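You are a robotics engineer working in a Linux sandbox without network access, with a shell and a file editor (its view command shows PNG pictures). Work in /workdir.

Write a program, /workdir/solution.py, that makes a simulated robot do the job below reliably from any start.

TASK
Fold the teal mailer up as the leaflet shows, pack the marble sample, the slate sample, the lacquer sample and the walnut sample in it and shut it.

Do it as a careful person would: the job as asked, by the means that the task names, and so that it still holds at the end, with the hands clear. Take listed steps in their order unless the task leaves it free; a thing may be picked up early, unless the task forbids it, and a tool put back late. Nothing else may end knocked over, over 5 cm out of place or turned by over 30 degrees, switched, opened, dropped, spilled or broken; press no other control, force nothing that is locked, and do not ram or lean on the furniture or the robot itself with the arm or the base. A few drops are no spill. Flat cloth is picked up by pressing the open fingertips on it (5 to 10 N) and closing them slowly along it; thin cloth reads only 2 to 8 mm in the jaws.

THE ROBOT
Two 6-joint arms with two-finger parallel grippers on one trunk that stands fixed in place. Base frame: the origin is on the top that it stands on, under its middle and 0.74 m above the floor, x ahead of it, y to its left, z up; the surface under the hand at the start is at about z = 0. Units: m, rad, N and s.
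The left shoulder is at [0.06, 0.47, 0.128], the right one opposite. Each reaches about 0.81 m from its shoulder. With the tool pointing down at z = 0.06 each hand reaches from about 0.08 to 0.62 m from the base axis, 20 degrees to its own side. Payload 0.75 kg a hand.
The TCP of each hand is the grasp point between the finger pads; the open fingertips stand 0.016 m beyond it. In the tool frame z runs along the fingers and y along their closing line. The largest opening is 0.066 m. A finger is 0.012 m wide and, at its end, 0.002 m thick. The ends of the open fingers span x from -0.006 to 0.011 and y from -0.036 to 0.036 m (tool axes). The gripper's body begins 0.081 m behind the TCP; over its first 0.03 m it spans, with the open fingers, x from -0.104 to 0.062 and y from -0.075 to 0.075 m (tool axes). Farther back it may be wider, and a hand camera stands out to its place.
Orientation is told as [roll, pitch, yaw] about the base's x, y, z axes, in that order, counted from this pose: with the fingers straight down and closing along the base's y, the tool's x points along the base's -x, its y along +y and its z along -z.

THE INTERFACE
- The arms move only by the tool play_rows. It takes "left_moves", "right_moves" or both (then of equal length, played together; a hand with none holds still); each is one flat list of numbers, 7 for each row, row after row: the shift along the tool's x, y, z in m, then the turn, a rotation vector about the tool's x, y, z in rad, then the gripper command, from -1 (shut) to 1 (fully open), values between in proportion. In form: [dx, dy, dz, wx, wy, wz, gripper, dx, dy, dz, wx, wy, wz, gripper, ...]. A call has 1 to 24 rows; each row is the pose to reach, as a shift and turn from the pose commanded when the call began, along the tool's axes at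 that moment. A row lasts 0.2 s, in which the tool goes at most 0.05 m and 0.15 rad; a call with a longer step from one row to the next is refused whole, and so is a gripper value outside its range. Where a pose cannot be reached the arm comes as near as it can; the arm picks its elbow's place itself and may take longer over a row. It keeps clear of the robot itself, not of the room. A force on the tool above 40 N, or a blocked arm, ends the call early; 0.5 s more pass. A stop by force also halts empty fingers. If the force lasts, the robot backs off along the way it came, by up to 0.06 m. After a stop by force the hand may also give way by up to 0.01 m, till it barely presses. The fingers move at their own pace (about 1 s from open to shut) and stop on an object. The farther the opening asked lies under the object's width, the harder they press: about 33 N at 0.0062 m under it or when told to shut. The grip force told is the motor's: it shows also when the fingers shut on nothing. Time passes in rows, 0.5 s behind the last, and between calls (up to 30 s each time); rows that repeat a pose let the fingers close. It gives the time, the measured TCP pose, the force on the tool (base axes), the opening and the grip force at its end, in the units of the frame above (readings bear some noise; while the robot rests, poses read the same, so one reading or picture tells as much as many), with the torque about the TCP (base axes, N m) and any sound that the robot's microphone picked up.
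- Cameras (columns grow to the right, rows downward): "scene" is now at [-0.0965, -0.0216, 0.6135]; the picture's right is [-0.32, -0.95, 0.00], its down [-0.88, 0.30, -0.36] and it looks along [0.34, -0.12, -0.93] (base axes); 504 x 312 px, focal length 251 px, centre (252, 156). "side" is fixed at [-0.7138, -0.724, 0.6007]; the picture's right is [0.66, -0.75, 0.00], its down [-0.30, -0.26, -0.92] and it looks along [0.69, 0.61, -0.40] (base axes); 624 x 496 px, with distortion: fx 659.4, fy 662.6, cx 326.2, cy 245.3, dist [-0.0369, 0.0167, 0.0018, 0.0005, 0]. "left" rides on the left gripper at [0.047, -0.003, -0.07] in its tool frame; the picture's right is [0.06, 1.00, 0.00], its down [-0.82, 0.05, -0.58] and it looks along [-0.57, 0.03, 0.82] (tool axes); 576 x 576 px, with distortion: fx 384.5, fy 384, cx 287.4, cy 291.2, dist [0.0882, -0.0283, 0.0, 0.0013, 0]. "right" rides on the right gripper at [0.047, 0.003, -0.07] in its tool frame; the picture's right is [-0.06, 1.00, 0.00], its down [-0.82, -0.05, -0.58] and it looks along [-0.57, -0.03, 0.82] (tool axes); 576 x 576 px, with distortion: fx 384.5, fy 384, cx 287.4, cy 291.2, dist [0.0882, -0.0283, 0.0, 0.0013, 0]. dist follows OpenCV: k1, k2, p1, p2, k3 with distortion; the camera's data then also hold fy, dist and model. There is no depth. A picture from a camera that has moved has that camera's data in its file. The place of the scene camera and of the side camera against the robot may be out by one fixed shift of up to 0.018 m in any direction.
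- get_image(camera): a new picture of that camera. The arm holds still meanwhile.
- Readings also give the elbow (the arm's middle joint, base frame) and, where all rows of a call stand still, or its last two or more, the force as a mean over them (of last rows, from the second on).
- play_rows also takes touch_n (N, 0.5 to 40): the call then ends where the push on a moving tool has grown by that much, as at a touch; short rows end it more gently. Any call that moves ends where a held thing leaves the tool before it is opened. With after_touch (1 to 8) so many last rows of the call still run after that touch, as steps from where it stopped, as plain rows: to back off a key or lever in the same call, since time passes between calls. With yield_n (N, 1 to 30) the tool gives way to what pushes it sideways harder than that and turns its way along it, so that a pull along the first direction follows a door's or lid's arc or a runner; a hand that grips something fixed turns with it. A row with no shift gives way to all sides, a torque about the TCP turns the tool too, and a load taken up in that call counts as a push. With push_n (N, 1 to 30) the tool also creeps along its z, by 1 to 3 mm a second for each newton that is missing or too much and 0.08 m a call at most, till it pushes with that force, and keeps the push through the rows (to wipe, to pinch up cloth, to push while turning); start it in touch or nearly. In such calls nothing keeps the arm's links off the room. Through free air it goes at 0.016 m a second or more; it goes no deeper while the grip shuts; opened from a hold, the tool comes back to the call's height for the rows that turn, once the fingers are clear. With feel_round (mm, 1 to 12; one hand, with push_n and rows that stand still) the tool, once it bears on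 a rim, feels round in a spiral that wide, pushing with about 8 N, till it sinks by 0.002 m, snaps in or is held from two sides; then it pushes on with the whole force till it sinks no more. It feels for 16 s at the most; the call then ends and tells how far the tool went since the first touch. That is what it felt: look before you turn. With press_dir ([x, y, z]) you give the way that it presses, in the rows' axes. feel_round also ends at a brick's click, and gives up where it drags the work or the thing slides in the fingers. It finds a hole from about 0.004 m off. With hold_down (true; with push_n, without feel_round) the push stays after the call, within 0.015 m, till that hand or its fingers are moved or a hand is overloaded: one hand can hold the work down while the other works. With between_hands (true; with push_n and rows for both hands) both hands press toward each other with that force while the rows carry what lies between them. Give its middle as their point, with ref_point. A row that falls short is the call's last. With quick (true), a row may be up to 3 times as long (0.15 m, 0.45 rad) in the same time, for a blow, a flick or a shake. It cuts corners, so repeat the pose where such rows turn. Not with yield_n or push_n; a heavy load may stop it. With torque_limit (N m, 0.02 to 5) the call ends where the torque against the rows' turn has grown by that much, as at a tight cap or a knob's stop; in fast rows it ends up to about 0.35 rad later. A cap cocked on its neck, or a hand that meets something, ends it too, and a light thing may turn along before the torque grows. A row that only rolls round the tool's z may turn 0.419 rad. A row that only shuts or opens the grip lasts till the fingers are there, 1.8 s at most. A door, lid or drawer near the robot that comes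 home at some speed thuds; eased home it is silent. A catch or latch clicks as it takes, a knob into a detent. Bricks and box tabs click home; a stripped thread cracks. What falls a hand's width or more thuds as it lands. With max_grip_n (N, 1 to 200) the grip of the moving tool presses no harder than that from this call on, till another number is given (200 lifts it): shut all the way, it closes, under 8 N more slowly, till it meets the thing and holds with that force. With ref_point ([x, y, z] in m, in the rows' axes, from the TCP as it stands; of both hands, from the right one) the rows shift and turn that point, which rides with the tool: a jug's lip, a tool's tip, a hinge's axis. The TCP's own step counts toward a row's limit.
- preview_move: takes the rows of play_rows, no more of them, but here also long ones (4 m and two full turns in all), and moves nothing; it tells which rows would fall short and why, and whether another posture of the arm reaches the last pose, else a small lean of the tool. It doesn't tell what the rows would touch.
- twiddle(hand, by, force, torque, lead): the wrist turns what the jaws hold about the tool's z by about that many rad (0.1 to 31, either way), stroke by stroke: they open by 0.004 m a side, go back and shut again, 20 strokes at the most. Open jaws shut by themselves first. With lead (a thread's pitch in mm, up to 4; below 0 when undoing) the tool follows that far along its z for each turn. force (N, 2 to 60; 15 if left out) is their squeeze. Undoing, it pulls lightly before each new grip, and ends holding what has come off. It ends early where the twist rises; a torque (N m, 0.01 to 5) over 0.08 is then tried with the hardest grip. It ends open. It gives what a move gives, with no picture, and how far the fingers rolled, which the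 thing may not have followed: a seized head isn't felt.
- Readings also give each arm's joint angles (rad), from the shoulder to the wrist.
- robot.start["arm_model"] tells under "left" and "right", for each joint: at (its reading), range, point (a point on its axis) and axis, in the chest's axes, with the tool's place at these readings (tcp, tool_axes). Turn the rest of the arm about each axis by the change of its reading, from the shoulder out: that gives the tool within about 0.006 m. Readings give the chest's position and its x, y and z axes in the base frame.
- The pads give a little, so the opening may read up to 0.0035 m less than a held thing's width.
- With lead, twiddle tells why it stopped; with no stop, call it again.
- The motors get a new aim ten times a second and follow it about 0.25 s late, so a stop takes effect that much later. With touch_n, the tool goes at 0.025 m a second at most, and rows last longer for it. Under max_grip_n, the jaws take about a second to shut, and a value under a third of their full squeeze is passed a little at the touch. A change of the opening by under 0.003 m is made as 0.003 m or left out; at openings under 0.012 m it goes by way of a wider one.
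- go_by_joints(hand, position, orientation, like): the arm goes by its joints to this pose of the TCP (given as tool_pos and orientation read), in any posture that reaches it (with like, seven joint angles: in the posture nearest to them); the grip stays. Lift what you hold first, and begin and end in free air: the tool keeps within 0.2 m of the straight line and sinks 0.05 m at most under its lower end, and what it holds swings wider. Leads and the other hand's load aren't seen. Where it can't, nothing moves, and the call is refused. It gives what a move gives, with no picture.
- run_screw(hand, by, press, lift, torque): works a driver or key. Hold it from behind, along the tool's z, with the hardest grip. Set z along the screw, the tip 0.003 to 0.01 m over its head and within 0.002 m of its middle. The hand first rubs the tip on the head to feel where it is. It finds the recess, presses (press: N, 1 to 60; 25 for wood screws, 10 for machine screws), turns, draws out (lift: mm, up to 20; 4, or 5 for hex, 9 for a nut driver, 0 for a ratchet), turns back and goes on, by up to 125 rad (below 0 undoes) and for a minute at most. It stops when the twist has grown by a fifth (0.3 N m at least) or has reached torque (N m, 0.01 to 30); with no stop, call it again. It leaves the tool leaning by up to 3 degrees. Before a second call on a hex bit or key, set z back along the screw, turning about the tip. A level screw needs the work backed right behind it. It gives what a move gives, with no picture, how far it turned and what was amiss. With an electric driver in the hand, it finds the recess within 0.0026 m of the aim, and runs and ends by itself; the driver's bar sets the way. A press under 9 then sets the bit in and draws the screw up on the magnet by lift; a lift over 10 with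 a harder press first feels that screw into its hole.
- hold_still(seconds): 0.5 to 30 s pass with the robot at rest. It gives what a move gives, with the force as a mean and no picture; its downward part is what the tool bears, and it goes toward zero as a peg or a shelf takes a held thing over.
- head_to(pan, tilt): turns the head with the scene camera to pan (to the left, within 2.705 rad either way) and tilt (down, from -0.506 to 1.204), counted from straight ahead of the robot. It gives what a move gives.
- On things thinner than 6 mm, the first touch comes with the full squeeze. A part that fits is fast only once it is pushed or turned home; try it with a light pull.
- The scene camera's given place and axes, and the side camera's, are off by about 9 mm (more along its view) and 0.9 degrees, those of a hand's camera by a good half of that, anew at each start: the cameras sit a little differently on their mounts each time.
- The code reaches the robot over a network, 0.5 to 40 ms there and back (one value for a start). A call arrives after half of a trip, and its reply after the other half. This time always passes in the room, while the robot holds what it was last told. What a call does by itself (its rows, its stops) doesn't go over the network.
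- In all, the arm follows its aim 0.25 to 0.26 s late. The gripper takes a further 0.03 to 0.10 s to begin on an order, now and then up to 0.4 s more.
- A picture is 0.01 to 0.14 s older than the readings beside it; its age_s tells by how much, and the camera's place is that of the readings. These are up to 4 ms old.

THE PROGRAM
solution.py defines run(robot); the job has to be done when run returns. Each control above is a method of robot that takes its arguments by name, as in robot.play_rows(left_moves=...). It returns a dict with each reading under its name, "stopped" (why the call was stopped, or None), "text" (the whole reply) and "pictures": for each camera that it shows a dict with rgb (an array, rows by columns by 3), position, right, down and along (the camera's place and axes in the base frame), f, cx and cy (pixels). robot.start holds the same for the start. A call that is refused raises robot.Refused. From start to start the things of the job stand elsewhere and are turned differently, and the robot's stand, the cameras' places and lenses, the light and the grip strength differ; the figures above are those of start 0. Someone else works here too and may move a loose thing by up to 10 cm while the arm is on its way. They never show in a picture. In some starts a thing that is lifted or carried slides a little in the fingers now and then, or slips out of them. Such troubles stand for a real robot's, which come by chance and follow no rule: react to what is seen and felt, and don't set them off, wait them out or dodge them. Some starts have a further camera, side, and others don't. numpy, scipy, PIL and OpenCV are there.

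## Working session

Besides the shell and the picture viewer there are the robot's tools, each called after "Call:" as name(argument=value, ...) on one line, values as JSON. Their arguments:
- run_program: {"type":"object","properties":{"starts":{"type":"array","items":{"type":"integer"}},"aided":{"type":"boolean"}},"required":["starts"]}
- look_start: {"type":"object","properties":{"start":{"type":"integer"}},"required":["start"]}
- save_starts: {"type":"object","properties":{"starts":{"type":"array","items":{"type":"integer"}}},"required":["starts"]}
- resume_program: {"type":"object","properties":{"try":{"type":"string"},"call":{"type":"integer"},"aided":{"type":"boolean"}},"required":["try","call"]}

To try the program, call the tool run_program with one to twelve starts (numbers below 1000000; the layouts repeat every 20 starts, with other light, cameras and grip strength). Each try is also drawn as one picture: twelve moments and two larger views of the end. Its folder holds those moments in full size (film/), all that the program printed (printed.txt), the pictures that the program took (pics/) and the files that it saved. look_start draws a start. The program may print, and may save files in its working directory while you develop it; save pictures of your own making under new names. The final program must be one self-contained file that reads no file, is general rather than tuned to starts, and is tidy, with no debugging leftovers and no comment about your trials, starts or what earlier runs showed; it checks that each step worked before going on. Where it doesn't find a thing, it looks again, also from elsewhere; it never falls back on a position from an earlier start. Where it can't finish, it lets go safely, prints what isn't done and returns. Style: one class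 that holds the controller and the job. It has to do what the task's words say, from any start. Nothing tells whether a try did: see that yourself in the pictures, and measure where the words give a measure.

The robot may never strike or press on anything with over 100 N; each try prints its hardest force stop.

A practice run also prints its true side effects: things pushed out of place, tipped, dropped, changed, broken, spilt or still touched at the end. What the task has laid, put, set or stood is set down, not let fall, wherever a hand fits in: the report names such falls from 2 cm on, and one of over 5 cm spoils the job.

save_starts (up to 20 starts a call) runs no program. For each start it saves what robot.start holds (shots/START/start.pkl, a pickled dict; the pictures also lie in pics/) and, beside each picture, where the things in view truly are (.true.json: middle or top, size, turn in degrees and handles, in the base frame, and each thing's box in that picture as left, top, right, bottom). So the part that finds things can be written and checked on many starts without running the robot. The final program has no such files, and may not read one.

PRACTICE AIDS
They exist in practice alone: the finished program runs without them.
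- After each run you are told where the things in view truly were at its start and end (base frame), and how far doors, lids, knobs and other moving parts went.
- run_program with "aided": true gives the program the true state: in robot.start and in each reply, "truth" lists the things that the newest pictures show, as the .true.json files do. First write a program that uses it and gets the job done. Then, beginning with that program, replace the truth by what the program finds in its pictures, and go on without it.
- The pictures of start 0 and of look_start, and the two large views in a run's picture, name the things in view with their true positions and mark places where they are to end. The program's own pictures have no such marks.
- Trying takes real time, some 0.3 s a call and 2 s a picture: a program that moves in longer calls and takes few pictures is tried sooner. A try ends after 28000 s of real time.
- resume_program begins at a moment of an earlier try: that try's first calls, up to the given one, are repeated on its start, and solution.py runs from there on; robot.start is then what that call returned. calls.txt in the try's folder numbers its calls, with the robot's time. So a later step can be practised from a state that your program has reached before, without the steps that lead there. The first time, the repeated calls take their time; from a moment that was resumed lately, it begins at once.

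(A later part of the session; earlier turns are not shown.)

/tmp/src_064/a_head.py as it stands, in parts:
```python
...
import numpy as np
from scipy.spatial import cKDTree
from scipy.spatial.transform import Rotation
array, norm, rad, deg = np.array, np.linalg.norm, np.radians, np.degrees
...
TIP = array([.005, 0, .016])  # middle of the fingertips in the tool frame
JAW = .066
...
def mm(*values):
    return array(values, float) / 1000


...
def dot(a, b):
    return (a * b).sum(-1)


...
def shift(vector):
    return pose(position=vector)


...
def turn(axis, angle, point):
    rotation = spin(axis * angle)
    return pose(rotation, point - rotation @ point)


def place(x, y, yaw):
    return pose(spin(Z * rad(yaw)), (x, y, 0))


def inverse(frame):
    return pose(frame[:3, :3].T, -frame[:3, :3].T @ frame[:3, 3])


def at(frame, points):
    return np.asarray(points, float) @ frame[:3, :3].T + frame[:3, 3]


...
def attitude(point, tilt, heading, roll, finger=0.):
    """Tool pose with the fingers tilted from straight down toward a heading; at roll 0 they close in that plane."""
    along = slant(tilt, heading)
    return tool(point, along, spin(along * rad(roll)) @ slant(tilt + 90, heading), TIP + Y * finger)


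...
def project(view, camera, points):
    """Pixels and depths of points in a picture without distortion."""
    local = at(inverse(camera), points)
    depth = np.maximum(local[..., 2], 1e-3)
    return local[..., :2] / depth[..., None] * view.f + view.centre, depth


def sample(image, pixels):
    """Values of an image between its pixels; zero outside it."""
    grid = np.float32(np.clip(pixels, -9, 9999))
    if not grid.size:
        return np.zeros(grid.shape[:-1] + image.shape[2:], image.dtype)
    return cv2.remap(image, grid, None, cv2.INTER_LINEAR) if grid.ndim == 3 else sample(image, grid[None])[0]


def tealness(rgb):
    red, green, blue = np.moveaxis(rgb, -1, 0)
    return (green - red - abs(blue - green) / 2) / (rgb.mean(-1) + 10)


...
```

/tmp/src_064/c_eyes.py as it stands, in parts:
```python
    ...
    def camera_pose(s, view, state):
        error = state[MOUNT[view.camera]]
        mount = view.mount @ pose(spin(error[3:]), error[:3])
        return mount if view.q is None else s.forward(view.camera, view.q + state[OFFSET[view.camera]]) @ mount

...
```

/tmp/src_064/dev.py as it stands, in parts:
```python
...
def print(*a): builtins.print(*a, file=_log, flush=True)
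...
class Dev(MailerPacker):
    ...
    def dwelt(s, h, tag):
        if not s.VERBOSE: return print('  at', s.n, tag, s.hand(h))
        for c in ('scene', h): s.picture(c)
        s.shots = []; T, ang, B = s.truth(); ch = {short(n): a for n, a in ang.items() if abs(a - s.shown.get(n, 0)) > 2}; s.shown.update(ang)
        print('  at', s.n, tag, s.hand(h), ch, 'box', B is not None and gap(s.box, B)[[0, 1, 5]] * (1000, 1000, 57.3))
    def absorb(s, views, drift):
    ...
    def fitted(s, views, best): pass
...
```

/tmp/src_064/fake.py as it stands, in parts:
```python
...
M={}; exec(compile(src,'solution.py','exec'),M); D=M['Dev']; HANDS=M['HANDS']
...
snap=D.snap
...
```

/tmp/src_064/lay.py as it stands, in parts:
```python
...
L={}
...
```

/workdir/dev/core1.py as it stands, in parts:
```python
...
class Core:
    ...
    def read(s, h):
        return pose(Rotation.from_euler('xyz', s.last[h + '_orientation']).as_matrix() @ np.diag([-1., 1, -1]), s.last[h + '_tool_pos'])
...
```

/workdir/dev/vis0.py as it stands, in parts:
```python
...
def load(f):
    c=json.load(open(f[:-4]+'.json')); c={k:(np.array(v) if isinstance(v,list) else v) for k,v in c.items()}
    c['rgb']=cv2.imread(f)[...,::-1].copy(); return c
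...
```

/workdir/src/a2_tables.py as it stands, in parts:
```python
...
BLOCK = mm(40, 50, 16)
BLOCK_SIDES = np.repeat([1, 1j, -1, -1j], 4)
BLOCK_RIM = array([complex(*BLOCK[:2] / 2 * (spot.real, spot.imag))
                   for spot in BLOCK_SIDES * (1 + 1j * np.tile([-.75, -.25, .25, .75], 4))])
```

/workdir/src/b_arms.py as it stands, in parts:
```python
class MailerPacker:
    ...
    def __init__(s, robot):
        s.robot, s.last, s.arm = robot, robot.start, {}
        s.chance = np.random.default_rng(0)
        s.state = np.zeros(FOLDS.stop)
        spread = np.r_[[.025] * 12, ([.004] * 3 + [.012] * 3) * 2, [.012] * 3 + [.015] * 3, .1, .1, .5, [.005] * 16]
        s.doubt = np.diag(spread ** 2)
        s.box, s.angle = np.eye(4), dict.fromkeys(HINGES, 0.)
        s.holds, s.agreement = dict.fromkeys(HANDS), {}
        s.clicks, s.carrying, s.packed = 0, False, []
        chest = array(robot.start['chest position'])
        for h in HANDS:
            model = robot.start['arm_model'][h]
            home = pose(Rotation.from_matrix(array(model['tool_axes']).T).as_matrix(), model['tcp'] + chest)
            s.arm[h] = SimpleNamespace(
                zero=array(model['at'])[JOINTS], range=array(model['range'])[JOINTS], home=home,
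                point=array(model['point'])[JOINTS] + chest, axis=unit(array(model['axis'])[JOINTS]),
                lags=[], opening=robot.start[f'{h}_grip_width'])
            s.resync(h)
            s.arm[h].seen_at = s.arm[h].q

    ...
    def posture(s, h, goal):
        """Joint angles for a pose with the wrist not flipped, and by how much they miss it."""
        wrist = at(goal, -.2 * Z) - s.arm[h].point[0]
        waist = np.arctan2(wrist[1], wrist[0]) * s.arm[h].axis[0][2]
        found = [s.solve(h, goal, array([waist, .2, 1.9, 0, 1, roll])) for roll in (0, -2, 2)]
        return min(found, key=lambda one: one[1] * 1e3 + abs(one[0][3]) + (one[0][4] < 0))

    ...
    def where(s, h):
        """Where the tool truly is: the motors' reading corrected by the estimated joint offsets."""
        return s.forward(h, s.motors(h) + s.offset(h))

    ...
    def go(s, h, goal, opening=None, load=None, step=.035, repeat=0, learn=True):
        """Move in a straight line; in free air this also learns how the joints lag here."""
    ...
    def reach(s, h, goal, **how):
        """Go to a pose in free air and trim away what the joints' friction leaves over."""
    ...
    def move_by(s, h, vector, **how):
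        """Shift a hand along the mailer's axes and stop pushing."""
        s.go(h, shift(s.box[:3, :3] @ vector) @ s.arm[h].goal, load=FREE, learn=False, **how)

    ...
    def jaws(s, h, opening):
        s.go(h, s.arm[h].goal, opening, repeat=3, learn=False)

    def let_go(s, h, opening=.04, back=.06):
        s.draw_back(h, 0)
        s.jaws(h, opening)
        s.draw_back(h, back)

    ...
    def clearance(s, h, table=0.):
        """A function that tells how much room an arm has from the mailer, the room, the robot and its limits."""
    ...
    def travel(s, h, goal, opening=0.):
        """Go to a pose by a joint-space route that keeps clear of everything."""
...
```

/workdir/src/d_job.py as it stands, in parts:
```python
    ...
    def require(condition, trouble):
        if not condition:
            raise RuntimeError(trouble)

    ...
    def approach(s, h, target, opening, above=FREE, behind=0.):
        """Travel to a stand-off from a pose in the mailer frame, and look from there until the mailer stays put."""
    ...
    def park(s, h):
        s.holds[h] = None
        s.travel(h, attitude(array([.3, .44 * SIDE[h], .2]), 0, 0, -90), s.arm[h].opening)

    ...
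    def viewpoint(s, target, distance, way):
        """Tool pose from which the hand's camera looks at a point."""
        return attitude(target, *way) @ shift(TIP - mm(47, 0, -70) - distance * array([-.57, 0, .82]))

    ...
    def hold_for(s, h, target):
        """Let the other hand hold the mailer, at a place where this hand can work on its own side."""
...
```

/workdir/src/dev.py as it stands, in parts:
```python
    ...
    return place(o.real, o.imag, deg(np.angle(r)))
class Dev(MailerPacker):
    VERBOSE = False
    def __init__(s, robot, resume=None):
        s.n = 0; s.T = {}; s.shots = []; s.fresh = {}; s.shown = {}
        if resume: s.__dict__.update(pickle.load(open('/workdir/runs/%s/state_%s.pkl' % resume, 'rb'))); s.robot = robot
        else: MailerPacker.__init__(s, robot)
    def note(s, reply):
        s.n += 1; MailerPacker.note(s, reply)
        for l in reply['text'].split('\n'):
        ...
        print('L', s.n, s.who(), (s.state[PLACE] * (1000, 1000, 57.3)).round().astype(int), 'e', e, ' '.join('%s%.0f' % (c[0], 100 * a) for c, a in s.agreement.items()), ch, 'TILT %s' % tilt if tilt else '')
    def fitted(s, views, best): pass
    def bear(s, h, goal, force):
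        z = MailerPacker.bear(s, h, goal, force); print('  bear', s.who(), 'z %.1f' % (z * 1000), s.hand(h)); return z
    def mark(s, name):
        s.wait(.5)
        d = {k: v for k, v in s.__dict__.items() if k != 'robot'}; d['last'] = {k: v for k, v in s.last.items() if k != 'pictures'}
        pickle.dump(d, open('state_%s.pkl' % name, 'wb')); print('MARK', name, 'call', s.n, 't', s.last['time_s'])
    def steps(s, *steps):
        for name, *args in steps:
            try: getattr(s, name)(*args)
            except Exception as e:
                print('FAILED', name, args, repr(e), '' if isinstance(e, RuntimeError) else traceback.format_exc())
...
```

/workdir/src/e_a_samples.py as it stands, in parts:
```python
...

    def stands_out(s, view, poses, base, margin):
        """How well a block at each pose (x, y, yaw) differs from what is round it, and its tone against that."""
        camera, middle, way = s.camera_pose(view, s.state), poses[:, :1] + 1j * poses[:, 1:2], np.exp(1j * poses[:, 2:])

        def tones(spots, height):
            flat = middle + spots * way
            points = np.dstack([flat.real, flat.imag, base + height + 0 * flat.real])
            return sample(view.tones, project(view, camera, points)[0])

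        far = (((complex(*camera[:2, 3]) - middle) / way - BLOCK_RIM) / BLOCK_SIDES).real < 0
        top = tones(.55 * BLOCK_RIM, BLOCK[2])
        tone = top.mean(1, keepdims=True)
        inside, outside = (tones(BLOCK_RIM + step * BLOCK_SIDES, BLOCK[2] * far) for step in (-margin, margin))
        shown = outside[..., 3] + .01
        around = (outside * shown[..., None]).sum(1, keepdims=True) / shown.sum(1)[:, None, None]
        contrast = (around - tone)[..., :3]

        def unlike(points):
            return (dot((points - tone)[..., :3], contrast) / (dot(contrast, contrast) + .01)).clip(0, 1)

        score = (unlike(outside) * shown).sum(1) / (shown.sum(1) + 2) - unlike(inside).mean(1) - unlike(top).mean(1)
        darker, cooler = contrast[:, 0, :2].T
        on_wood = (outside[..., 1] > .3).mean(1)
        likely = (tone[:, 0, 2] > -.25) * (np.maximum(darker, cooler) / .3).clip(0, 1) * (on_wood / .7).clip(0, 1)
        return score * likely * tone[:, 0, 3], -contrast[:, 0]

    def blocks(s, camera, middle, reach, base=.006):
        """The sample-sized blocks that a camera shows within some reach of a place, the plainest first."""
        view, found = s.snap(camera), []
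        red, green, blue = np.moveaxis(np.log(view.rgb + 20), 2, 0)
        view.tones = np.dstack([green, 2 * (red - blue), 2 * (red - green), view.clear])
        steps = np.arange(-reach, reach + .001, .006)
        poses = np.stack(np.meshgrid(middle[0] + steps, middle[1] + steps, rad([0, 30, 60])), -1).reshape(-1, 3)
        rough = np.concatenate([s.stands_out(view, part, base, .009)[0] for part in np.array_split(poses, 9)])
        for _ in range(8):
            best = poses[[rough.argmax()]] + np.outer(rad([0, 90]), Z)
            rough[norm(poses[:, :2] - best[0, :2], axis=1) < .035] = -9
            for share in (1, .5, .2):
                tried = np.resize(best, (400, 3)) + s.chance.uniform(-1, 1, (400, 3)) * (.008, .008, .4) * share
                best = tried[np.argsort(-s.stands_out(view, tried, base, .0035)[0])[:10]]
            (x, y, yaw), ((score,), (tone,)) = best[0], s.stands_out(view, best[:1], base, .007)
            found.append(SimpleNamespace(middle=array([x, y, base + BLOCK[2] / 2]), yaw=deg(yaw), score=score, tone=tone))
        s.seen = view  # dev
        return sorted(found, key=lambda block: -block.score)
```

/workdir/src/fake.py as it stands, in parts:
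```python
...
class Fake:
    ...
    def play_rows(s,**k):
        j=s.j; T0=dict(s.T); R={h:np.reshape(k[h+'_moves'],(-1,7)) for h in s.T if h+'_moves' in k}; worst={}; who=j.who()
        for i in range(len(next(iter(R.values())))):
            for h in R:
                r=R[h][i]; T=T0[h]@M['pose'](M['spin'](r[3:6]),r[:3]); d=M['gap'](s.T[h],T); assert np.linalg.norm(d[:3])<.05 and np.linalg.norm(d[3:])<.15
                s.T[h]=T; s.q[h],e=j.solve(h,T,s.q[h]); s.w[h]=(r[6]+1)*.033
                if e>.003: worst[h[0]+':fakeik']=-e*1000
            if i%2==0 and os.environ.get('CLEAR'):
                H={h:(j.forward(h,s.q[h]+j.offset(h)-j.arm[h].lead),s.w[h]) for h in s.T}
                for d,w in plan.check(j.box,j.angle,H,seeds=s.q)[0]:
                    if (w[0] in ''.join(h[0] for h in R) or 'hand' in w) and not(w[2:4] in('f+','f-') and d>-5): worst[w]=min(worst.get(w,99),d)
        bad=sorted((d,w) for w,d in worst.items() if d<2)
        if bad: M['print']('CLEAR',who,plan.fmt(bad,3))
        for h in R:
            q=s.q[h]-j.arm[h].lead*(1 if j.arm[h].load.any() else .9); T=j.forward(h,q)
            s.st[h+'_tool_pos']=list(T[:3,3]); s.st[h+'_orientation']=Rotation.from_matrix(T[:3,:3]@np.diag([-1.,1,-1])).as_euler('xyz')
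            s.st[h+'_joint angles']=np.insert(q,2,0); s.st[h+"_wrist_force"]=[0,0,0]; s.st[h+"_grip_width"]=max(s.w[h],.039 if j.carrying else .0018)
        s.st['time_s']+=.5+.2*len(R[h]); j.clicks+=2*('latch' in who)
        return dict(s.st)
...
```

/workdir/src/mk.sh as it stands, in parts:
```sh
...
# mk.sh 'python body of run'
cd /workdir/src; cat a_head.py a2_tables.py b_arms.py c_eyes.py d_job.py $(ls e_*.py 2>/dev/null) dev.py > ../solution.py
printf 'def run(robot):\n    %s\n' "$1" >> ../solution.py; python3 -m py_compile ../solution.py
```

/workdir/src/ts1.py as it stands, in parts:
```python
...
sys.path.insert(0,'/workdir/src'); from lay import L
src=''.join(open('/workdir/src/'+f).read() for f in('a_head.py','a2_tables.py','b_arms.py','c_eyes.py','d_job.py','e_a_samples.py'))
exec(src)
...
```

```bash
cd /workdir/src; python3 - <<'E'
t=open('e_a_samples.py').read()
a=t.index("        top = tones(.55"); b=t.index("    def blocks")
t=t[:a]+'''        inside = np.hstack([tones(.55 * BLOCK_RIM, BLOCK[2]), tones(BLOCK_RIM - margin * BLOCK_SIDES, BLOCK[2] * far)])
        outside = tones(BLOCK_RIM + margin * BLOCK_SIDES, BLOCK[2] * far)
        tone = np.median(inside[:, :16], axis=1, keepdims=True)
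        contrast = np.median(outside, axis=1, keepdims=True) - tone
        telling = contrast / (inside.var(1, keepdims=True) + outside.var(1, keepdims=True) + .004)

        def unlike(points):
            return (dot(points - tone, telling) / (dot(contrast, telling) + .2)).clip(0, 1).mean(1)

        plain = (contrast[:, 0, :2].max(1) / .3).clip(0, 1)
        on_wood = ((outside[..., 1] > .3).mean(1) / .6).clip(0, 1)
        return (unlike(outside) - unlike(inside)) * plain * on_wood * (tone[:, 0, 2] > -.2), -contrast[:, 0]

'''+t[b:]
t=t.replace("view.tones = np.dstack([green, 2 * (red - blue), 2 * (red - green), view.clear])","view.tones = np.dstack([green, 2 * (red - blue), 2 * (red - green)])")
open('e_a_samples.py','w').write(t)
E
OMP_NUM_THREADS=1 python3 ts1.py | sed -E 's/\[[^]]*\] ([slw|])/\1/g'
```

```text
0 0.2s  m 90 y+2 s 95 y+2 l 93 y+1 w 93 y-3 | false [54, 51]
1 0.2s  m 92 y-0 s 89 y-0 l 95 y-1 w 93 y-1 | false [58, 55]
2 0.3s  m 84 y-4 s 79 y+0 l 97 y-2 w 96 y-0 | false [57, 49]
3 0.3s  m 91 y-0 s 93 y-2 l 94 y+1 w 93 y-1 | false [52, 48]
4 0.3s  m 86 y-4 s 90 y+0 l 95 y-2 w 96 y-1 | false [56, 52]
5 0.2s  m 90 y+6 s 90 y-2 l 94 y+1 w 94 y+0 | false [45, 43]
6 0.3s  m 92 y+1 s 86 y-1 l 93 y-1 w 92 y+1 | false [60, 54]
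7 0.3s  m 91 y+0 s 90 y+2 l 91 y-0 w 93 y-0 | false [60, 51]
8 0.3s  m 87 y-2 s 78 y-0 l 95 y-0 w 91 y+5 | false [60, 52]
9 0.2s  m 87 y+1 s 84 y-2 l 92 y+2 w 93 y-4 | false [55, 54]
10 0.3s  m 87 y-5 s 73 y+2 l 92 y+0 w 91 y+3 | false [66, 61]
11 0.3s  m 87 y+2 s 88 y-5 l 95 y+1 w 90 y+0 | false [56, 56]
12 0.3s  m 68 y-0 s 86 y-0 l 94 y+1 w 92 y+3 | false [59, 58]
13 0.3s  m 88 y-3 s 75 y+4 l 87 y-0 w 92 y-2 | false [56, 55]
14 0.3s  m 81 y+3 s 85 y+1 l 89 y+2 w 89 y-2 | false [59, 56]
15 0.3s  m 88 y+10 s 91 y+8 l 92 y-2 w 90 y+1 | false [60, 55]
16 0.3s  m 78 y+5 s 86 y+0 l 73 y+2 w 94 y-3 | false [52, 50]
17 0.3s  m 87 y-2 s 87 y-1 l 93 y-2 w 94 y-3 | false [50, 49]
18 0.3s  m 87 y+3 s 94 y+1 l 95 y-2 w 94 y-1 | false [57, 52]
19 0.3s  m 85 y+3 s 91 y+0 l 93 y-3 w 90 y+3 | false [56, 52]
```

```bash
cd /workdir/src; python3 - <<'E'
t=open('e_a_samples.py').read()
a=t.index("    def blocks")
t=t[:a]+'''    def blocks(s, camera, middle, reach):
        """The sample-sized blocks that a camera shows within some reach of a place, the plainest first."""
        view, found = s.snap(camera), []
        red, green, blue = np.moveaxis(np.log(view.rgb + 20), 2, 0)
        view.tones = np.dstack([green, 2 * (red - blue), 2 * (red - green)])
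        steps = np.arange(-reach, reach + .001, .006)
        poses = np.stack(np.meshgrid(middle[0] + steps, middle[1] + steps, rad([0, 30, 60])), -1).reshape(-1, 3)
        rough = np.concatenate([s.stands_out(view, part, .009)[0] for part in np.array_split(poses, 9)])
        while len(found) < 8 and rough.max() > .3:
            best = poses[[rough.argmax()]] + np.outer(rad([0, 90]), Z)
            rough[norm(poses[:, :2] - best[0, :2], axis=1) < .035] = 0
            for share in (1, .5, .2):
                tried = np.resize(best, (400, 3)) + s.chance.uniform(-1, 1, (400, 3)) * (.008, .008, .4) * share
                best = tried[np.argsort(-s.stands_out(view, tried, .003)[0])[:10]]
            (x, y, yaw), ((score,), (tone,)) = best[0], s.stands_out(view, best[:1], .007)
            found.append(SimpleNamespace(middle=array([x, y, 0]), yaw=deg(yaw), score=score, tone=tone))
        s.sighted(view, found)  # dev
        return sorted((block for block in found if block.score > .62), key=lambda block: -block.score)

    def find_samples(s):
        """The samples that are still to be packed, by name; the hand looks too if the head does not see them all."""
        names, found = [name for name in SAMPLES if name not in s.packed], []
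        for spot in (None, (.1, -.25, 0), (.3, -.15, 0), (.12, -.05, 0)):
            if spot and len(found) < len(names):
                s.travel('right', s.viewpoint(array(spot), .3, (0, 20, -90)), JAW)
            if len(found) < len(names):
                for block in s.blocks('right', spot, .15) if spot else s.blocks('scene', (.18, -.1), .33):
                    if all(norm(block.middle - other) > .03 for other in s.mirages + [one.middle for one in found]):
                        found.append(block)
        misfit = [[norm(block.tone - SAMPLES[name]) ** 2 - 3 * block.score for block in found] for name in names]
        return {names[row]: found[column] for row, column in zip(*linear_sum_assignment(misfit))}

    def choose_grasp(s, block, others):
        """The quarter turn and tilt at which the right hand has most room round a sample."""
        room = s.clearance('right', -1)

        def merit(quarter, tilt):
            goal = attitude(block.middle + .01 * Z, tilt, block.yaw + 90 * quarter, 90)
            q, miss = s.posture('right', goal)
            tips = at(goal, TIP + np.outer((1, -1), Y) * JAW / 2)
            crowding = max([0] + [.036 - norm(tips - other.middle - .01 * Z, axis=1).min() for other in others])
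            return min(room(q, JAW), .03) - miss - 2 * crowding - .012 * (quarter % 2) - abs(tilt - 5) / 5000

        return max(((quarter, tilt) for quarter in range(4) for tilt in (0, 12, -12, 22, 32)), key=lambda one: merit(*one))

    def pick(s, block, others):
        """Take a sample by two opposite sides; tells the hand's tilt against it."""
        quarter, tilt = s.choose_grasp(block, others)
        heading = block.yaw + 90 * quarter

        def grasp():
            turned = (block.yaw + 90 * quarter - heading + 45) % 90 - 45
            return shift((.003 + abs(tilt) / 10000 - .009) * Z) @ attitude(block.middle + .009 * Z, tilt, heading + turned, 90)

        s.travel('right', grasp() @ shift(-.09 * Z), JAW)
        for behind in (.09, .04):
            s.reach('right', grasp() @ shift(-behind * Z))
            seen = s.blocks('right', block.middle, .02)
            if not seen:
                s.mirages += [block.middle] * (block.score < .75)
                raise RuntimeError('the sample is not where it was seen')
            block = seen[0]
        s.reach('right', grasp() @ shift(-.03 * Z))
        s.go('right', grasp(), step=.008, learn=False)
        height = s.where('right')[2, 3] - grasp()[2, 3]
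        s.require(height < .011, 'the fingers have come down on something')
        s.go('right', shift((max(height, 0) + .002) * Z) @ grasp(), learn=False)
        s.jaws('right', 0)
        s.dwelt('right', 'took q%d t%d h%.1f' % (quarter, tilt, height * 1000))  # dev
        s.require(.034 < s.width('right') < .053, 'the sample is not in the jaws')
        s.carrying = True
        s.go('right', shift(.07 * Z) @ s.arm['right'].goal, step=.02, learn=False)
        return tilt

    def put(s, tilt, back, left):
        """Set the sample down in a corner of the mailer; by the lid the hand has to lean."""
        width, lean = s.width('right'), 24 * back
        half = (BLOCK[0] + BLOCK[1] - width) / 2
        point = array([.055 - half if back else half - .043, .035 if left else -.036, .008 + .004 * left])
        point[2] += half * np.sin(rad(abs(lean - tilt)))
        goal = s.approach('right', lambda: turn(X, rad(9 * left), point) @ attitude(point, lean, 0, 90), 0, .09 * Z)
        s.reach('right', shift(.065 * Z) @ goal)
        s.go('right', goal, step=.012, learn=False)
        s.dwelt('right', 'put')  # dev
        s.carrying = False
        s.jaws('right', width + .009)
        s.move_by('right', .09 * Z, step=.02)

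    def contents(s):
        """Park the right hand and tell which spots over the mailer's floor show something else than teal."""
        s.park('right')
        view = s.snap('scene')
        s.absorb([view], .003)
        pixels = project(view, s.camera_pose(view, s.state), at(s.box, FLOOR_SPOTS))[0]
        return tealness(sample(view.rgb, pixels)) < .2

    def make_room(s):
        s.hold_for('left', place(.24, .07, 0))
        s.let_go('right')
        s.park('left')
        s.filled = s.contents()

    def pack(s, name):
        def arrived():
            filled = s.contents()
            s.counted(filled)  # dev
            if filled.sum() > s.filled.sum() + .4 * BLOCK[0] * BLOCK[1] / .004 ** 2:
                s.filled = filled
                s.packed.append(name)
            return name in s.packed

        if s.fetching == name and arrived():
            return
        s.fetching, lying = name, s.find_samples()
        s.require(name in lying, f'the {name} sample is not to be seen')
        tilt = s.pick(lying.pop(name), lying.values())
        corners = [(back, left) for back in (True, False) for left in (True, False)]

        def taken(corner):
            middle = mm(33 if corner[0] else -20, 35 if corner[1] else -35, 0)
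            return s.filled[(abs(FLOOR_SPOTS - middle) < .02)[:, :2].all(1)].mean().round(1).clip(.2)

        s.put(tilt, *min(corners, key=taken))
        s.require(arrived(), f'the {name} sample is not in the mailer')
'''
t=t.replace("def stands_out(s, view, poses, base, margin):","def stands_out(s, view, poses, margin):").replace("base + height + 0 * flat.real",".005 + height + 0 * flat.real")
open('e_a_samples.py','w').write(t)
def sub(f,a,b):
    t=open(f).read(); assert t.count(a)==1,(f,a,t.count(a)); open(f,'w').write(t.replace(a,b))
sub('a_head.py',"from scipy.spatial import cKDTree","from scipy.optimize import linear_sum_assignment\nfrom scipy.spatial import cKDTree")
sub('b_arms.py',"        s.clicks, s.carrying, s.packed = 0, False, []\n","        s.clicks, s.carrying, s.fetching, s.filled, s.packed, s.mirages = 0, False, None, None, [], []\n")
sub('dev.py',"    def fitted(s, views, best): pass\n","""    def fitted(s, views, best): pass
    def sighted(s, view, found):
        T, s.fresh = s.fresh, {}; s.T.update(T); s.shots = []; out = ''
        S = {n: t for n, t in s.T.items() if n.endswith('sample')}
        for b in sorted(found, key=lambda b: -b.score)[:5]:
            n = min(S, key=lambda n: norm(b.middle[:2] - S[n]['centre'][:2])) if S else None; e = (b.middle[:2] - S[n]['centre'][:2]) * 1000 if S else array([99, 99])
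            out += ' %s%.0f (%.0f %.0f y%.0f)' % (n[0], b.score * 100, *e, (b.yaw - S[n]['yaw'] + 90) % 180 - 90) if norm(e) < 30 else ' ?%.0f' % (b.score * 100)
        print('B', s.n, view.camera, out)
    def counted(s, filled):
        print('  filled %.2f' % (filled.sum() / 125), ' '.join('%s%s t%s' % (n[0], (at(inverse(s.box), t['centre']) * 1000).round(), t['tilt']) for n, t in s.T.items() if n.endswith('sample') and norm(at(inverse(s.box), t['centre'])) < .11))
""")
sub('dev.py',"s.__dict__.update(pickle.load(open('/workdir/runs/%s/state_%s.pkl' % resume, 'rb'))); s.robot = robot","s.__dict__.update(EXTRA); s.__dict__.update(pickle.load(open('/workdir/runs/%s/state_%s.pkl' % resume, 'rb'))); s.robot = robot")
sub('dev.py',"class Dev(MailerPacker):","EXTRA = dict(fetching=None, filled=None, mirages=[])\nclass Dev(MailerPacker):")
E
cat >> a2_tables.py <<'E'
FLOOR_SPOTS = np.mgrid[-34:56:4, -80:81:4, 19:20].reshape(3, -1).T / 1000

# Each sample's brightness, red over blue and red over green, against the wood round it.
SAMPLES = {'marble': (.25, -.52, -.19), 'slate': (-.2, -.6, -.22), 'lacquer': (-.6, -.45, -.12), 'walnut': (-.5, .18, .22)}
E
python3 - <<'E'
t=open('/workdir/src/fake.py').read()
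t=t.replace("RES=[]\n","""RES=[]
def blocks(s,camera,middle,reach):
    out=[M['SimpleNamespace'](middle=np.r_[L[n][k+' sample']['centre'][:2],0],yaw=L[n][k+' sample']['yaw'],score=.9,tone=np.array(M['SAMPLES'][k])) for k in M['SAMPLES'] if k not in s.packed]
    return [b for b in out if abs(b.middle[:2]-middle[:2]).max()<reach]
def contents(s):
    s.park('right'); f=np.zeros(len(M['FLOOR_SPOTS']),bool); k=len(s.packed)+(s.fetching is not None and s.fetching not in s.packed)
    for u,v in [(33,35),(33,-35),(-20,35),(-20,-35)][:k]: f|=(abs(M['FLOOR_SPOTS']-M['mm'](u,v,19))<.022).all(1)
    return f
D.blocks=blocks; D.contents=contents; D.counted=lambda *a:0
""").replace(".039 if j.carrying else .0018",".049 if j.carrying or 'pick' in who else .0018")
open('/workdir/src/fake.py','w').write(t)
E
cat > all.txt <<'E'
('find_mailer',),('calibrate','left'),('calibrate','right'),('raise_back_wall',),('raise_front_wall',),('fold_ears','right'),('fold_side','right'),('fold_ears','left'),('fold_side','left'),('make_room',),('pack','marble'),('pack','slate'),('pack','lacquer'),('pack','walnut'),('fold_wing','left'),('fold_wing','right'),('crease_tuck',),('shut_lid',)
E
./mk.sh "s=Dev(robot); s.steps($(cat all.txt))"; time OMP_NUM_THREADS=1 CLEAR=1 python3 fake.py 19 | sed -n '/CLEAR.*latch/,$p' | tail -50
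```

```text
CLEAR roll<latch_side r:d405/right lid wing=-2
CLEAR latch_side<fold_side r:f+/right inner wall=-8 r:f+/right wall top=-8
CLEAR latch_side<fold_side r:f+/right inner wall=-7 r:f+/right wall top=-7
CLEAR reach<carry r:f-/front wall=-7 r:f-/right outer wall=-7
CLEAR overbend<sweep l:cube/left lid wing=0 l:cube/left back ear=2
CLEAR draw_back<sweep l:f+/left back ear=-5
CLEAR overbend<sweep l:f+/left front ear=-6 l:rail/left lid wing=2
CLEAR overbend<sweep l:f+/front wall=-7 l:f+/left front ear=-7
CLEAR reach<carry r:f-/front wall=-6
CLEAR fold_side<steps l/leaf=-3
CLEAR roll<fold_side l:f-/left inner wall=-6
CLEAR roll<fold_side l:f-/left inner wall=-7 l:f+/left inner wall=-5
CLEAR roll<fold_side l:f+/left inner wall=-12
CLEAR roll<fold_side l:f+/left inner wall=-8 l:rail/left inner wall=-3
CLEAR roll<fold_side l:rail/left inner wall=-8 l:f+/left inner wall=-6
CLEAR roll<fold_side l:rail/left inner wall=-12 l:f+/left inner wall=-6
CLEAR roll<latch_side l:d405/left lid wing=1
CLEAR roll<latch_side l:rail/hand=0
CLEAR roll<latch_side l:f-/left inner wall=-5
CLEAR latch_side<fold_side l:f-/left inner wall=-8 l:f-/left wall top=-8
CLEAR latch_side<fold_side l:f-/left wall top=-8 l:f-/left inner wall=-8
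CLEAR draw_back<latch_side l:rail/hand=-5 r:d405/hand=-2
CLEAR reach<carry r:f-/right outer wall=-9 r:f-/right wall top=-8 r:f-/right inner wall=-8
CLEAR overbend<sweep l:rail/left lid wing=-3
CLEAR overbend<sweep l:rail/left lid wing=-6
CLEAR overbend<sweep l:rail/left lid wing=-9 l:f-/left lid wing=-7
  route approach<grip_lid left cost 1.2 ends 48 37
CLEAR overbend<sweep r:rail/right lid wing=-3
CLEAR overbend<sweep r:rail/right lid wing=-6
CLEAR overbend<sweep r:rail/right lid wing=-9 r:f+/right lid wing=-7
CLEAR shut_lid<steps l:f+/tuck flap=-10 l:cube/tuck flap=2
CLEAR shut_lid<steps l:f+/tuck flap=-10 l:rail/tuck flap=-9
CLEAR shut_lid<steps l:rail/tuck flap=-4
CLEAR move_by<press_lid l:rail/tuck flap=-0
time 885
real	0m31.050s
user	0m30.694s
sys	0m0.223s
```

Call:
run_program(starts=[0,4,6,12], aided=true)

```text
start 0: the program ran to its end; ended at 156 s after 105 calls; force stops 1, the hardest at 40 N; side effects: mailer is still touched; mailer right back ear is still touched; picture: runs/065_start0/film.png
truly, at the start (base frame, m): teal mailer middle [0.125, 0.146, 0.002], turned -92.0 degrees; marble sample middle [0.141, -0.23, 0.014], turned 179.0 degrees; teal mailer inside top [0.129, 0.146, 0.003], turned -92.0 degrees; slate sample middle [0.056, -0.318, 0.014], turned 179.0 degrees; lacquer sample middle [0.063, -0.225, 0.014], turned 173.0 degrees; walnut sample middle [0.134, -0.324, 0.014], turned 173.0 degrees; fingertip towel middle [0.454, 0.679, 0.019], its own corners [[0.475, 0.755, 0.003], [0.546, 0.674, 0.003], [0.334, 0.617, 0.003], [0.465, 0.736, 0.029]], 33% lying open; teal mailer left lid wing middle [0.315, 0.249, 0.002], turned to 0.0 degrees (shut 90.0, open 0.0); blue pyjama top middle [0.324, -0.4, 0.029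], its own corners (two of the hem, then the upper outer ends) [[0.372, -0.42, 0.002], [0.306, -0.414, 0.001], [0.238, -0.42, 0.001], [0.389, -0.362, 0.001]], the middle of its top edge [0.269, -0.385, 0.022], 20% lying open; fingertip towel middle [0.28, 0.71, 0.023], its own corners [[0.336, 0.695, 0.003], [0.292, 0.608, 0.003], [0.227, 0.621, 0.003], [0.358, 0.745, 0.003]], 27% lying open; teal mailer left back ear middle [0.222, 0.265, 0.002], turned to 0.0 degrees (shut 90.0, open 0.0); teal mailer left inner wall middle [0.133, 0.345, 0.002], turned to 0.0 degrees (shut 90.0, open 0.0); teal mailer left wall top middle [0.132, 0.311, 0.002], turned to 0.0 degrees (shut 90.0, open 0.0); sample board middle [0.098, -0.274, 0.005], turned 176.0 degrees; teal mailer left outer wall middle [0.13, 0.276, 0.002], turned to 0.0 degrees (shut 90.0, open 0.0); teal mailer tuck flap middle [0.397, 0.135, 0.002], turned to -0.0 degrees (shut 90.0, open 0.0)
truly, at the end (base frame, m): teal mailer middle [0.082, 0.198, 0.002], turned -95.0 degrees; marble sample middle [0.141, -0.23, 0.014], turned 179.0 degrees; teal mailer inside top [0.086, 0.197, 0.003], turned -95.0 degrees; slate sample middle [0.056, -0.318, 0.014], turned 179.0 degrees; lacquer sample middle [0.063, -0.225, 0.014], turned 173.0 degrees; walnut sample middle [0.134, -0.324, 0.014], turned 173.0 degrees; teal mailer right back ear middle [0.162, 0.067, 0.002], turned to 0.1 degrees (shut 90.0, open 0.0); teal mailer front wall middle [-0.01, 0.206, 0.002], turned to 0.3 degrees (shut 90.0, open 0.0); teal mailer right outer wall middle [0.07, 0.068, 0.002], turned to 0.5 degrees (shut 90.0, open 0.0); teal mailer right lid wing middle [0.257, 0.071, 0.002], turned to 0.1 degrees (shut 90.0, open 0.0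); teal mailer right wall top middle [0.067, 0.033, 0.002], turned to -0.2 degrees (shut 90.0, open 0.0); teal mailer right inner wall middle [0.064, -0.001, 0.002], turned to -0.1 degrees (shut 90.0, open 0.0); teal mailer back wall middle [0.175, 0.189, 0.002], turned to 0.0 degrees (shut 90.0, open 0.0); teal mailer left outer wall middle [0.094, 0.327, 0.002], turned to 0.6 degrees (shut 90.0, open 0.0); teal mailer left front ear middle [0.002, 0.328, 0.002], turned to 0.4 degrees (shut 90.0, open 0.0); teal mailer right front ear middle [-0.02, 0.084, 0.002], turned to 0.1 degrees (shut 90.0, open 0.0)
truly, parts that move: teal mailer left lid wing turns from 90 (shut) to 0 (open) degrees: 0 at the start, 0 to 0 on the way, 0 at the end; teal mailer left back ear turns from 90 (shut) to 0 (open) degrees: 0 at the start, 0 to 0.2 on the way, 0.2 at the end; teal mailer left inner wall turns from 90 (shut) to 0 (open) degrees: 0 at the start, 0 to 0 on the way, 0 at the end; teal mailer left wall top turns from 90 (shut) to 0 (open) degrees: 0 at the start, 0 to 0.1 on the way, 0.1 at the end; teal mailer left outer wall turns from 90 (shut) to 0 (open) degrees: 0 at the start, 0 to 0.6 on the way, 0.6 at the end; teal mailer tuck flap turns from 90 (shut) to 0 (open) degrees: -0 at the start, -0 to -0 on the way, -0 at the end; teal mailer right outer wall turns from 90 (shut) to 0 (open) degrees: 0 at the start, 0 to 0.6 on the way, 0.5 at the end; teal mailer right back ear turns from 90 (shut) to 0 (open) degrees: 0 at the start, 0 to 0.1 on the way, 0.1 at the end

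start 4: the program ran to its end; ended at 559 s after 388 calls; force stops 0; side effects: mailer front is still touched; picture: runs/065_start4/film.png
truly, at the start (base frame, m): teal mailer middle [0.047, 0.176, 0.002], turned -113.0 degrees; marble sample middle [0.229, -0.119, 0.014], turned 174.0 degrees; teal mailer inside top [0.051, 0.175, 0.003], turned -113.0 degrees; slate sample middle [0.137, -0.2, 0.014], turned 174.0 degrees; lacquer sample middle [0.151, -0.108, 0.014], turned 168.0 degrees; walnut sample middle [0.214, -0.212, 0.014], turned 168.0 degrees; mailer leaflet middle [0.471, 0.101, 0.133], turned -85.0 degrees; teal mailer tuck flap middle [0.299, 0.072, 0.002], turned to -0.0 degrees (shut 90.0, open 0.0); teal mailer lid middle [0.218, 0.105, 0.002], turned to -0.0 degrees (shut 90.0, open 0.0); teal mailer left lid wing middle [0.261, 0.207, 0.002], turned to 0.0 degrees (shut 90.0, open 0.0); teal mailer right lid wing middle [0.176, 0.003, 0.002], turned to 0.0 degrees (shut 90.0, open 0.0); teal mailer back wall middle [0.133, 0.141, 0.002], turned to -0.0 degrees (shut 90.0, open 0.0); sample board middle [0.183, -0.16, 0.005], turned 171.0 degrees; teal mailer left back ear middle [0.179, 0.254, 0.002], turned to 0.0 degrees (shut 90.0, open 0.0); teal mailer right back ear middle [0.085, 0.028, 0.002], turned to 0.0 degrees (shut 90.0, open 0.0); blue pyjama top middle [0.274, -0.4, 0.029], its own corners (two of the hem, then the upper outer ends) [[0.322, -0.42, 0.002], [0.256, -0.414, 0.001], [0.188, -0.42, 0.001], [0.339, -0.362, 0.001]], the middle of its top edge [0.219, -0.385, 0.022], 20% lying open
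truly, at the end (base frame, m): teal mailer middle [0.276, 0.196, 0.002], turned -89.0 degrees; marble sample middle [0.231, -0.114, 0.014], turned 178.0 degrees; teal mailer inside top [0.28, 0.196, 0.003], turned -89.0 degrees; slate sample middle [0.137, -0.2, 0.014], turned 174.0 degrees; lacquer sample middle [0.151, -0.108, 0.014], turned 168.0 degrees; walnut sample middle [0.214, -0.212, 0.014], turned 168.0 degrees; teal mailer front wall middle [0.213, 0.196, 0.033], turned to 88.7 degrees (shut 90.0, open 0.0); teal mailer left front ear middle [0.205, 0.317, 0.032], turned to -15.0 degrees (shut 90.0, open 0.0); teal mailer right inner wall middle [0.277, 0.089, 0.062], turned to 61.2 degrees (shut 90.0, open 0.0); teal mailer right front ear middle [0.242, 0.101, 0.032], turned to 89.1 degrees (shut 90.0, open 0.0); teal mailer right wall top middle [0.277, 0.057, 0.052], turned to 58.3 degrees (shut 90.0, open 0.0); teal mailer left outer wall middle [0.274, 0.326, 0.002], turned to 0.4 degrees (shut 90.0, open 0.0); teal mailer right lid wing middle [0.344, 0.087, 0.126], turned to -0.9 degrees (shut 90.0, open 0.0); teal mailer right outer wall middle [0.277, 0.077, 0.025], turned to 48.3 degrees (shut 90.0, open 0.0); teal mailer right back ear middle [0.313, 0.099, 0.033], turned to 84.0 degrees (shut 90.0, open 0.0); teal mailer left wall top middle [0.274, 0.361, 0.002], turned to -0.0 degrees (shut 90.0, open 0.0)
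truly, parts that move: teal mailer tuck flap turns from 90 (shut) to 0 (open) degrees: -0 at the start, -0.7 to 0.2 on the way, -0.7 at the end; teal mailer lid turns from 90 (shut) to 0 (open) degrees: -0 at the start, -4.7 to 2.3 on the way, 1.1 at the end; teal mailer left lid wing turns from 90 (shut) to 0 (open) degrees: 0 at the start, 0 to 0.2 on the way, 0.2 at the end; teal mailer right lid wing turns from 90 (shut) to 0 (open) degrees: 0 at the start, -1 to 4 on the way, -0.9 at the end; teal mailer back wall turns from 90 (shut) to 0 (open) degrees: -0 at the start, -0 to 148.3 on the way, 86 at the end; teal mailer left back ear turns from 90 (shut) to 0 (open) degrees: 0 at the start, -13.2 to 0 on the way, -13 at the end; teal mailer right back ear turns from 90 (shut) to 0 (open) degrees: 0 at the start, -32.2 to 157.5 on the way, 84 at the end; teal mailer right outer wall turns from 90 (shut) to 0 (open) degrees: 0 at the start, -0.1 to 90.6 on the way, 48.3 at the end

start 6: the program ran to its end; ended at 664 s after 446 calls; force stops 1, the hardest at 45 N; side effects: mailer front is still touched; picture: runs/065_start6/film.png
truly, at the start (base frame, m): teal mailer middle [0.119, 0.174, 0.002], turned -118.0 degrees; marble sample middle [0.074, -0.129, 0.014], turned -96.0 degrees; teal mailer inside top [0.123, 0.172, 0.003], turned -118.0 degrees; slate sample middle [0.154, -0.221, 0.014], turned -96.0 degrees; lacquer sample middle [0.062, -0.206, 0.014], turned -102.0 degrees; walnut sample middle [0.167, -0.144, 0.014], turned -102.0 degrees; teal mailer tuck flap middle [0.359, 0.046, 0.002], turned to -0.0 degrees (shut 90.0, open 0.0); teal mailer lid middle [0.282, 0.087, 0.002], turned to -0.0 degrees (shut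 90.0, open 0.0); mailer leaflet middle [0.524, 0.154, 0.133], turned -90.0 degrees; teal mailer left lid wing middle [0.335, 0.184, 0.002], turned to 0.0 degrees (shut 90.0, open 0.0); teal mailer back wall middle [0.201, 0.13, 0.002], turned to -0.0 degrees (shut 90.0, open 0.0); teal mailer right lid wing middle [0.231, -0.011, 0.002], turned to 0.0 degrees (shut 90.0, open 0.0); teal mailer left back ear middle [0.258, 0.239, 0.002], turned to 0.0 degrees (shut 90.0, open 0.0); teal mailer right back ear middle [0.143, 0.023, 0.002], turned to 0.0 degrees (shut 90.0, open 0.0); teal mailer left outer wall middle [0.18, 0.289, 0.002], turned to 0.0 degrees (shut 90.0, open 0.0); blue pyjama top middle [0.324, -0.4, 0.029], its own corners (two of the hem, then the upper outer ends) [[0.372, -0.42, 0.002], [0.306, -0.414, 0.001], [0.238, -0.42, 0.001], [0.389, -0.362, 0.001]], the middle of its top edge [0.269, -0.385, 0.022], 20% lying open
truly, at the end (base frame, m): teal mailer middle [0.249, 0.09, 0.002], turned -100.0 degrees; marble sample middle [0.074, -0.129, 0.014], turned -96.0 degrees; teal mailer inside top [0.253, 0.089, 0.003], turned -100.0 degrees; slate sample middle [0.154, -0.221, 0.014], turned -96.0 degrees; lacquer sample middle [0.062, -0.206, 0.014], turned -102.0 degrees; walnut sample middle [0.167, -0.144, 0.014], turned -102.0 degrees; teal mailer front wall middle [0.188, 0.101, 0.033], turned to 90.0 degrees (shut 90.0, open 0.0); teal mailer left inner wall middle [0.284, 0.286, 0.002], turned to -0.0 degrees (shut 90.0, open 0.0); teal mailer right front ear middle [0.198, 0.002, 0.032], turned to 89.6 degrees (shut 90.0, open 0.0); teal mailer left wall top middle [0.278, 0.252, 0.002], turned to -0.0 degrees (shut 90.0, open 0.0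); teal mailer right inner wall middle [0.232, 0.0, 0.035], turned to 98.4 degrees (shut 90.0, open 0.0); teal mailer right wall top middle [0.231, -0.004, 0.065], turned to 80.9 degrees (shut 90.0, open 0.0); teal mailer right outer wall middle [0.231, -0.007, 0.034], turned to 89.6 degrees (shut 90.0, open 0.0); teal mailer left outer wall middle [0.272, 0.218, 0.002], turned to 0.3 degrees (shut 90.0, open 0.0); teal mailer right back ear middle [0.266, -0.01, 0.033], turned to 89.5 degrees (shut 90.0, open 0.0); teal mailer left front ear middle [0.232, 0.192, 0.032], turned to 83.4 degrees (shut 90.0, open 0.0)
truly, parts that move: teal mailer tuck flap turns from 90 (shut) to 0 (open) degrees: -0 at the start, -1.1 to 0.4 on the way, -0.9 at the end; teal mailer lid turns from 90 (shut) to 0 (open) degrees: -0 at the start, -5.5 to 2.9 on the way, 1 at the end; teal mailer left lid wing turns from 90 (shut) to 0 (open) degrees: 0 at the start, 0 to 0.2 on the way, 0.2 at the end; teal mailer back wall turns from 90 (shut) to 0 (open) degrees: -0 at the start, -0 to 149.3 on the way, 88.7 at the end; teal mailer right lid wing turns from 90 (shut) to 0 (open) degrees: 0 at the start, 0 to 4.8 on the way, 1.4 at the end; teal mailer left back ear turns from 90 (shut) to 0 (open) degrees: 0 at the start, -15.4 to 153.4 on the way, 86 at the end; teal mailer right back ear turns from 90 (shut) to 0 (open) degrees: 0 at the start, -35.1 to 156.1 on the way, 89.5 at the end; teal mailer left outer wall turns from 90 (shut) to 0 (open) degrees: 0 at the start, 0 to 0.5 on the way, 0.3 at the end

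start 12: the program ran to its end; ended at 1076 s after 728 calls; force stops 0; side effects: none; picture: runs/065_start12/film.png
truly, at the start (base frame, m): teal mailer middle [0.109, 0.161, 0.002], turned -88.0 degrees; marble sample middle [0.035, -0.335, 0.014], turned 21.0 degrees; teal mailer inside top [0.113, 0.161, 0.003], turned -88.0 degrees; slate sample middle [0.08, -0.222, 0.014], turned 21.0 degrees; lacquer sample middle [0.109, -0.311, 0.014], turned 15.0 degrees; walnut sample middle [0.006, -0.246, 0.014], turned 15.0 degrees; fingertip towel middle [0.454, 0.679, 0.019], its own corners [[0.475, 0.755, 0.003], [0.546, 0.674, 0.003], [0.334, 0.617, 0.003], [0.464, 0.736, 0.029]], 33% lying open; teal mailer left lid wing middle [0.29, 0.279, 0.002], turned to 0.0 degrees (shut 90.0, open 0.0); blue pyjama top middle [0.324, -0.4, 0.029], its own corners (two of the hem, then the upper outer ends) [[0.372, -0.42, 0.002], [0.306, -0.414, 0.001], [0.238, -0.42, 0.001], [0.389, -0.362, 0.001]], the middle of its top edge [0.269, -0.385, 0.022], 20% lying open; mailer leaflet middle [0.52, 0.201, 0.133], turned -96.0 degrees; fingertip towel middle [0.28, 0.71, 0.023], its own corners [[0.336, 0.695, 0.003], [0.292, 0.608, 0.003], [0.227, 0.621, 0.003], [0.358, 0.745, 0.003]], 27% lying open; teal mailer left back ear middle [0.196, 0.287, 0.002], turned to 0.0 degrees (shut 90.0, open 0.0); teal mailer tuck flap middle [0.381, 0.172, 0.002], turned to -0.0 degrees (shut 90.0, open 0.0); teal mailer left inner wall middle [0.101, 0.36, 0.002], turned to 0.0 degrees (shut 90.0, open 0.0); teal mailer lid middle [0.293, 0.168, 0.002], turned to -0.0 degrees (shut 90.0, open 0.0); teal mailer left wall top middle [0.102, 0.325, 0.002], turned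 to 0.0 degrees (shut 90.0, open 0.0)
truly, at the end (base frame, m): teal mailer middle [0.242, 0.071, 0.002], turned -87.0 degrees; marble sample middle [0.272, 0.11, 0.011], turned 95.0 degrees; teal mailer inside top [0.246, 0.072, 0.003], turned -87.0 degrees; slate sample middle [0.283, 0.037, 0.011], turned -177.0 degrees; lacquer sample middle [0.221, 0.107, 0.011], turned -178.0 degrees; walnut sample middle [0.225, 0.036, 0.011], turned -178.0 degrees; teal mailer right wall top middle [0.246, -0.024, 0.065], turned to 80.4 degrees (shut 90.0, open 0.0); teal mailer lid middle [0.242, 0.071, 0.062], turned to 91.3 degrees (shut 90.0, open 0.0); teal mailer right front ear middle [0.212, -0.025, 0.032], turned to 89.5 degrees (shut 90.0, open 0.0); teal mailer front wall middle [0.18, 0.069, 0.033], turned to 89.3 degrees (shut 90.0, open 0.0); teal mailer tuck flap middle [0.183, 0.069, 0.032], turned to 88.3 degrees (shut 90.0, open 0.0); teal mailer right outer wall middle [0.246, -0.027, 0.033], turned to 89.6 degrees (shut 90.0, open 0.0); teal mailer right lid wing middle [0.246, -0.016, 0.039], turned to 89.1 degrees (shut 90.0, open 0.0); teal mailer right inner wall middle [0.246, -0.02, 0.035], turned to 98.8 degrees (shut 90.0, open 0.0); teal mailer left wall top middle [0.238, 0.166, 0.065], turned to 89.3 degrees (shut 90.0, open 0.0); teal mailer right back ear middle [0.28, -0.022, 0.031], turned to 89.6 degrees (shut 90.0, open 0.0)
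truly, parts that move: teal mailer left lid wing turns from 90 (shut) to 0 (open) degrees: 0 at the start, 0 to 156.1 on the way, 89.1 at the end; teal mailer left back ear turns from 90 (shut) to 0 (open) degrees: 0 at the start, -17.3 to 150.3 on the way, 89.6 at the end; teal mailer tuck flap turns from 90 (shut) to 0 (open) degrees: -0 at the start, -1.4 to 122.7 on the way, 88.3 at the end; teal mailer left inner wall turns from 90 (shut) to 0 (open) degrees: 0 at the start, -0.1 to 113.9 on the way, 90 at the end; teal mailer lid turns from 90 (shut) to 0 (open) degrees: -0 at the start, -6.6 to 91.3 on the way, 91.3 at the end; teal mailer left wall top turns from 90 (shut) to 0 (open) degrees: 0 at the start, 0 to 96.3 on the way, 89.3 at the end; teal mailer back wall turns from 90 (shut) to 0 (open) degrees: -0 at the start, -0 to 150 on the way, 90.9 at the end; teal mailer right lid wing turns from 90 (shut) to 0 (open) degrees: 0 at the start, 0 to 156.9 on the way, 89.1 at the end
```

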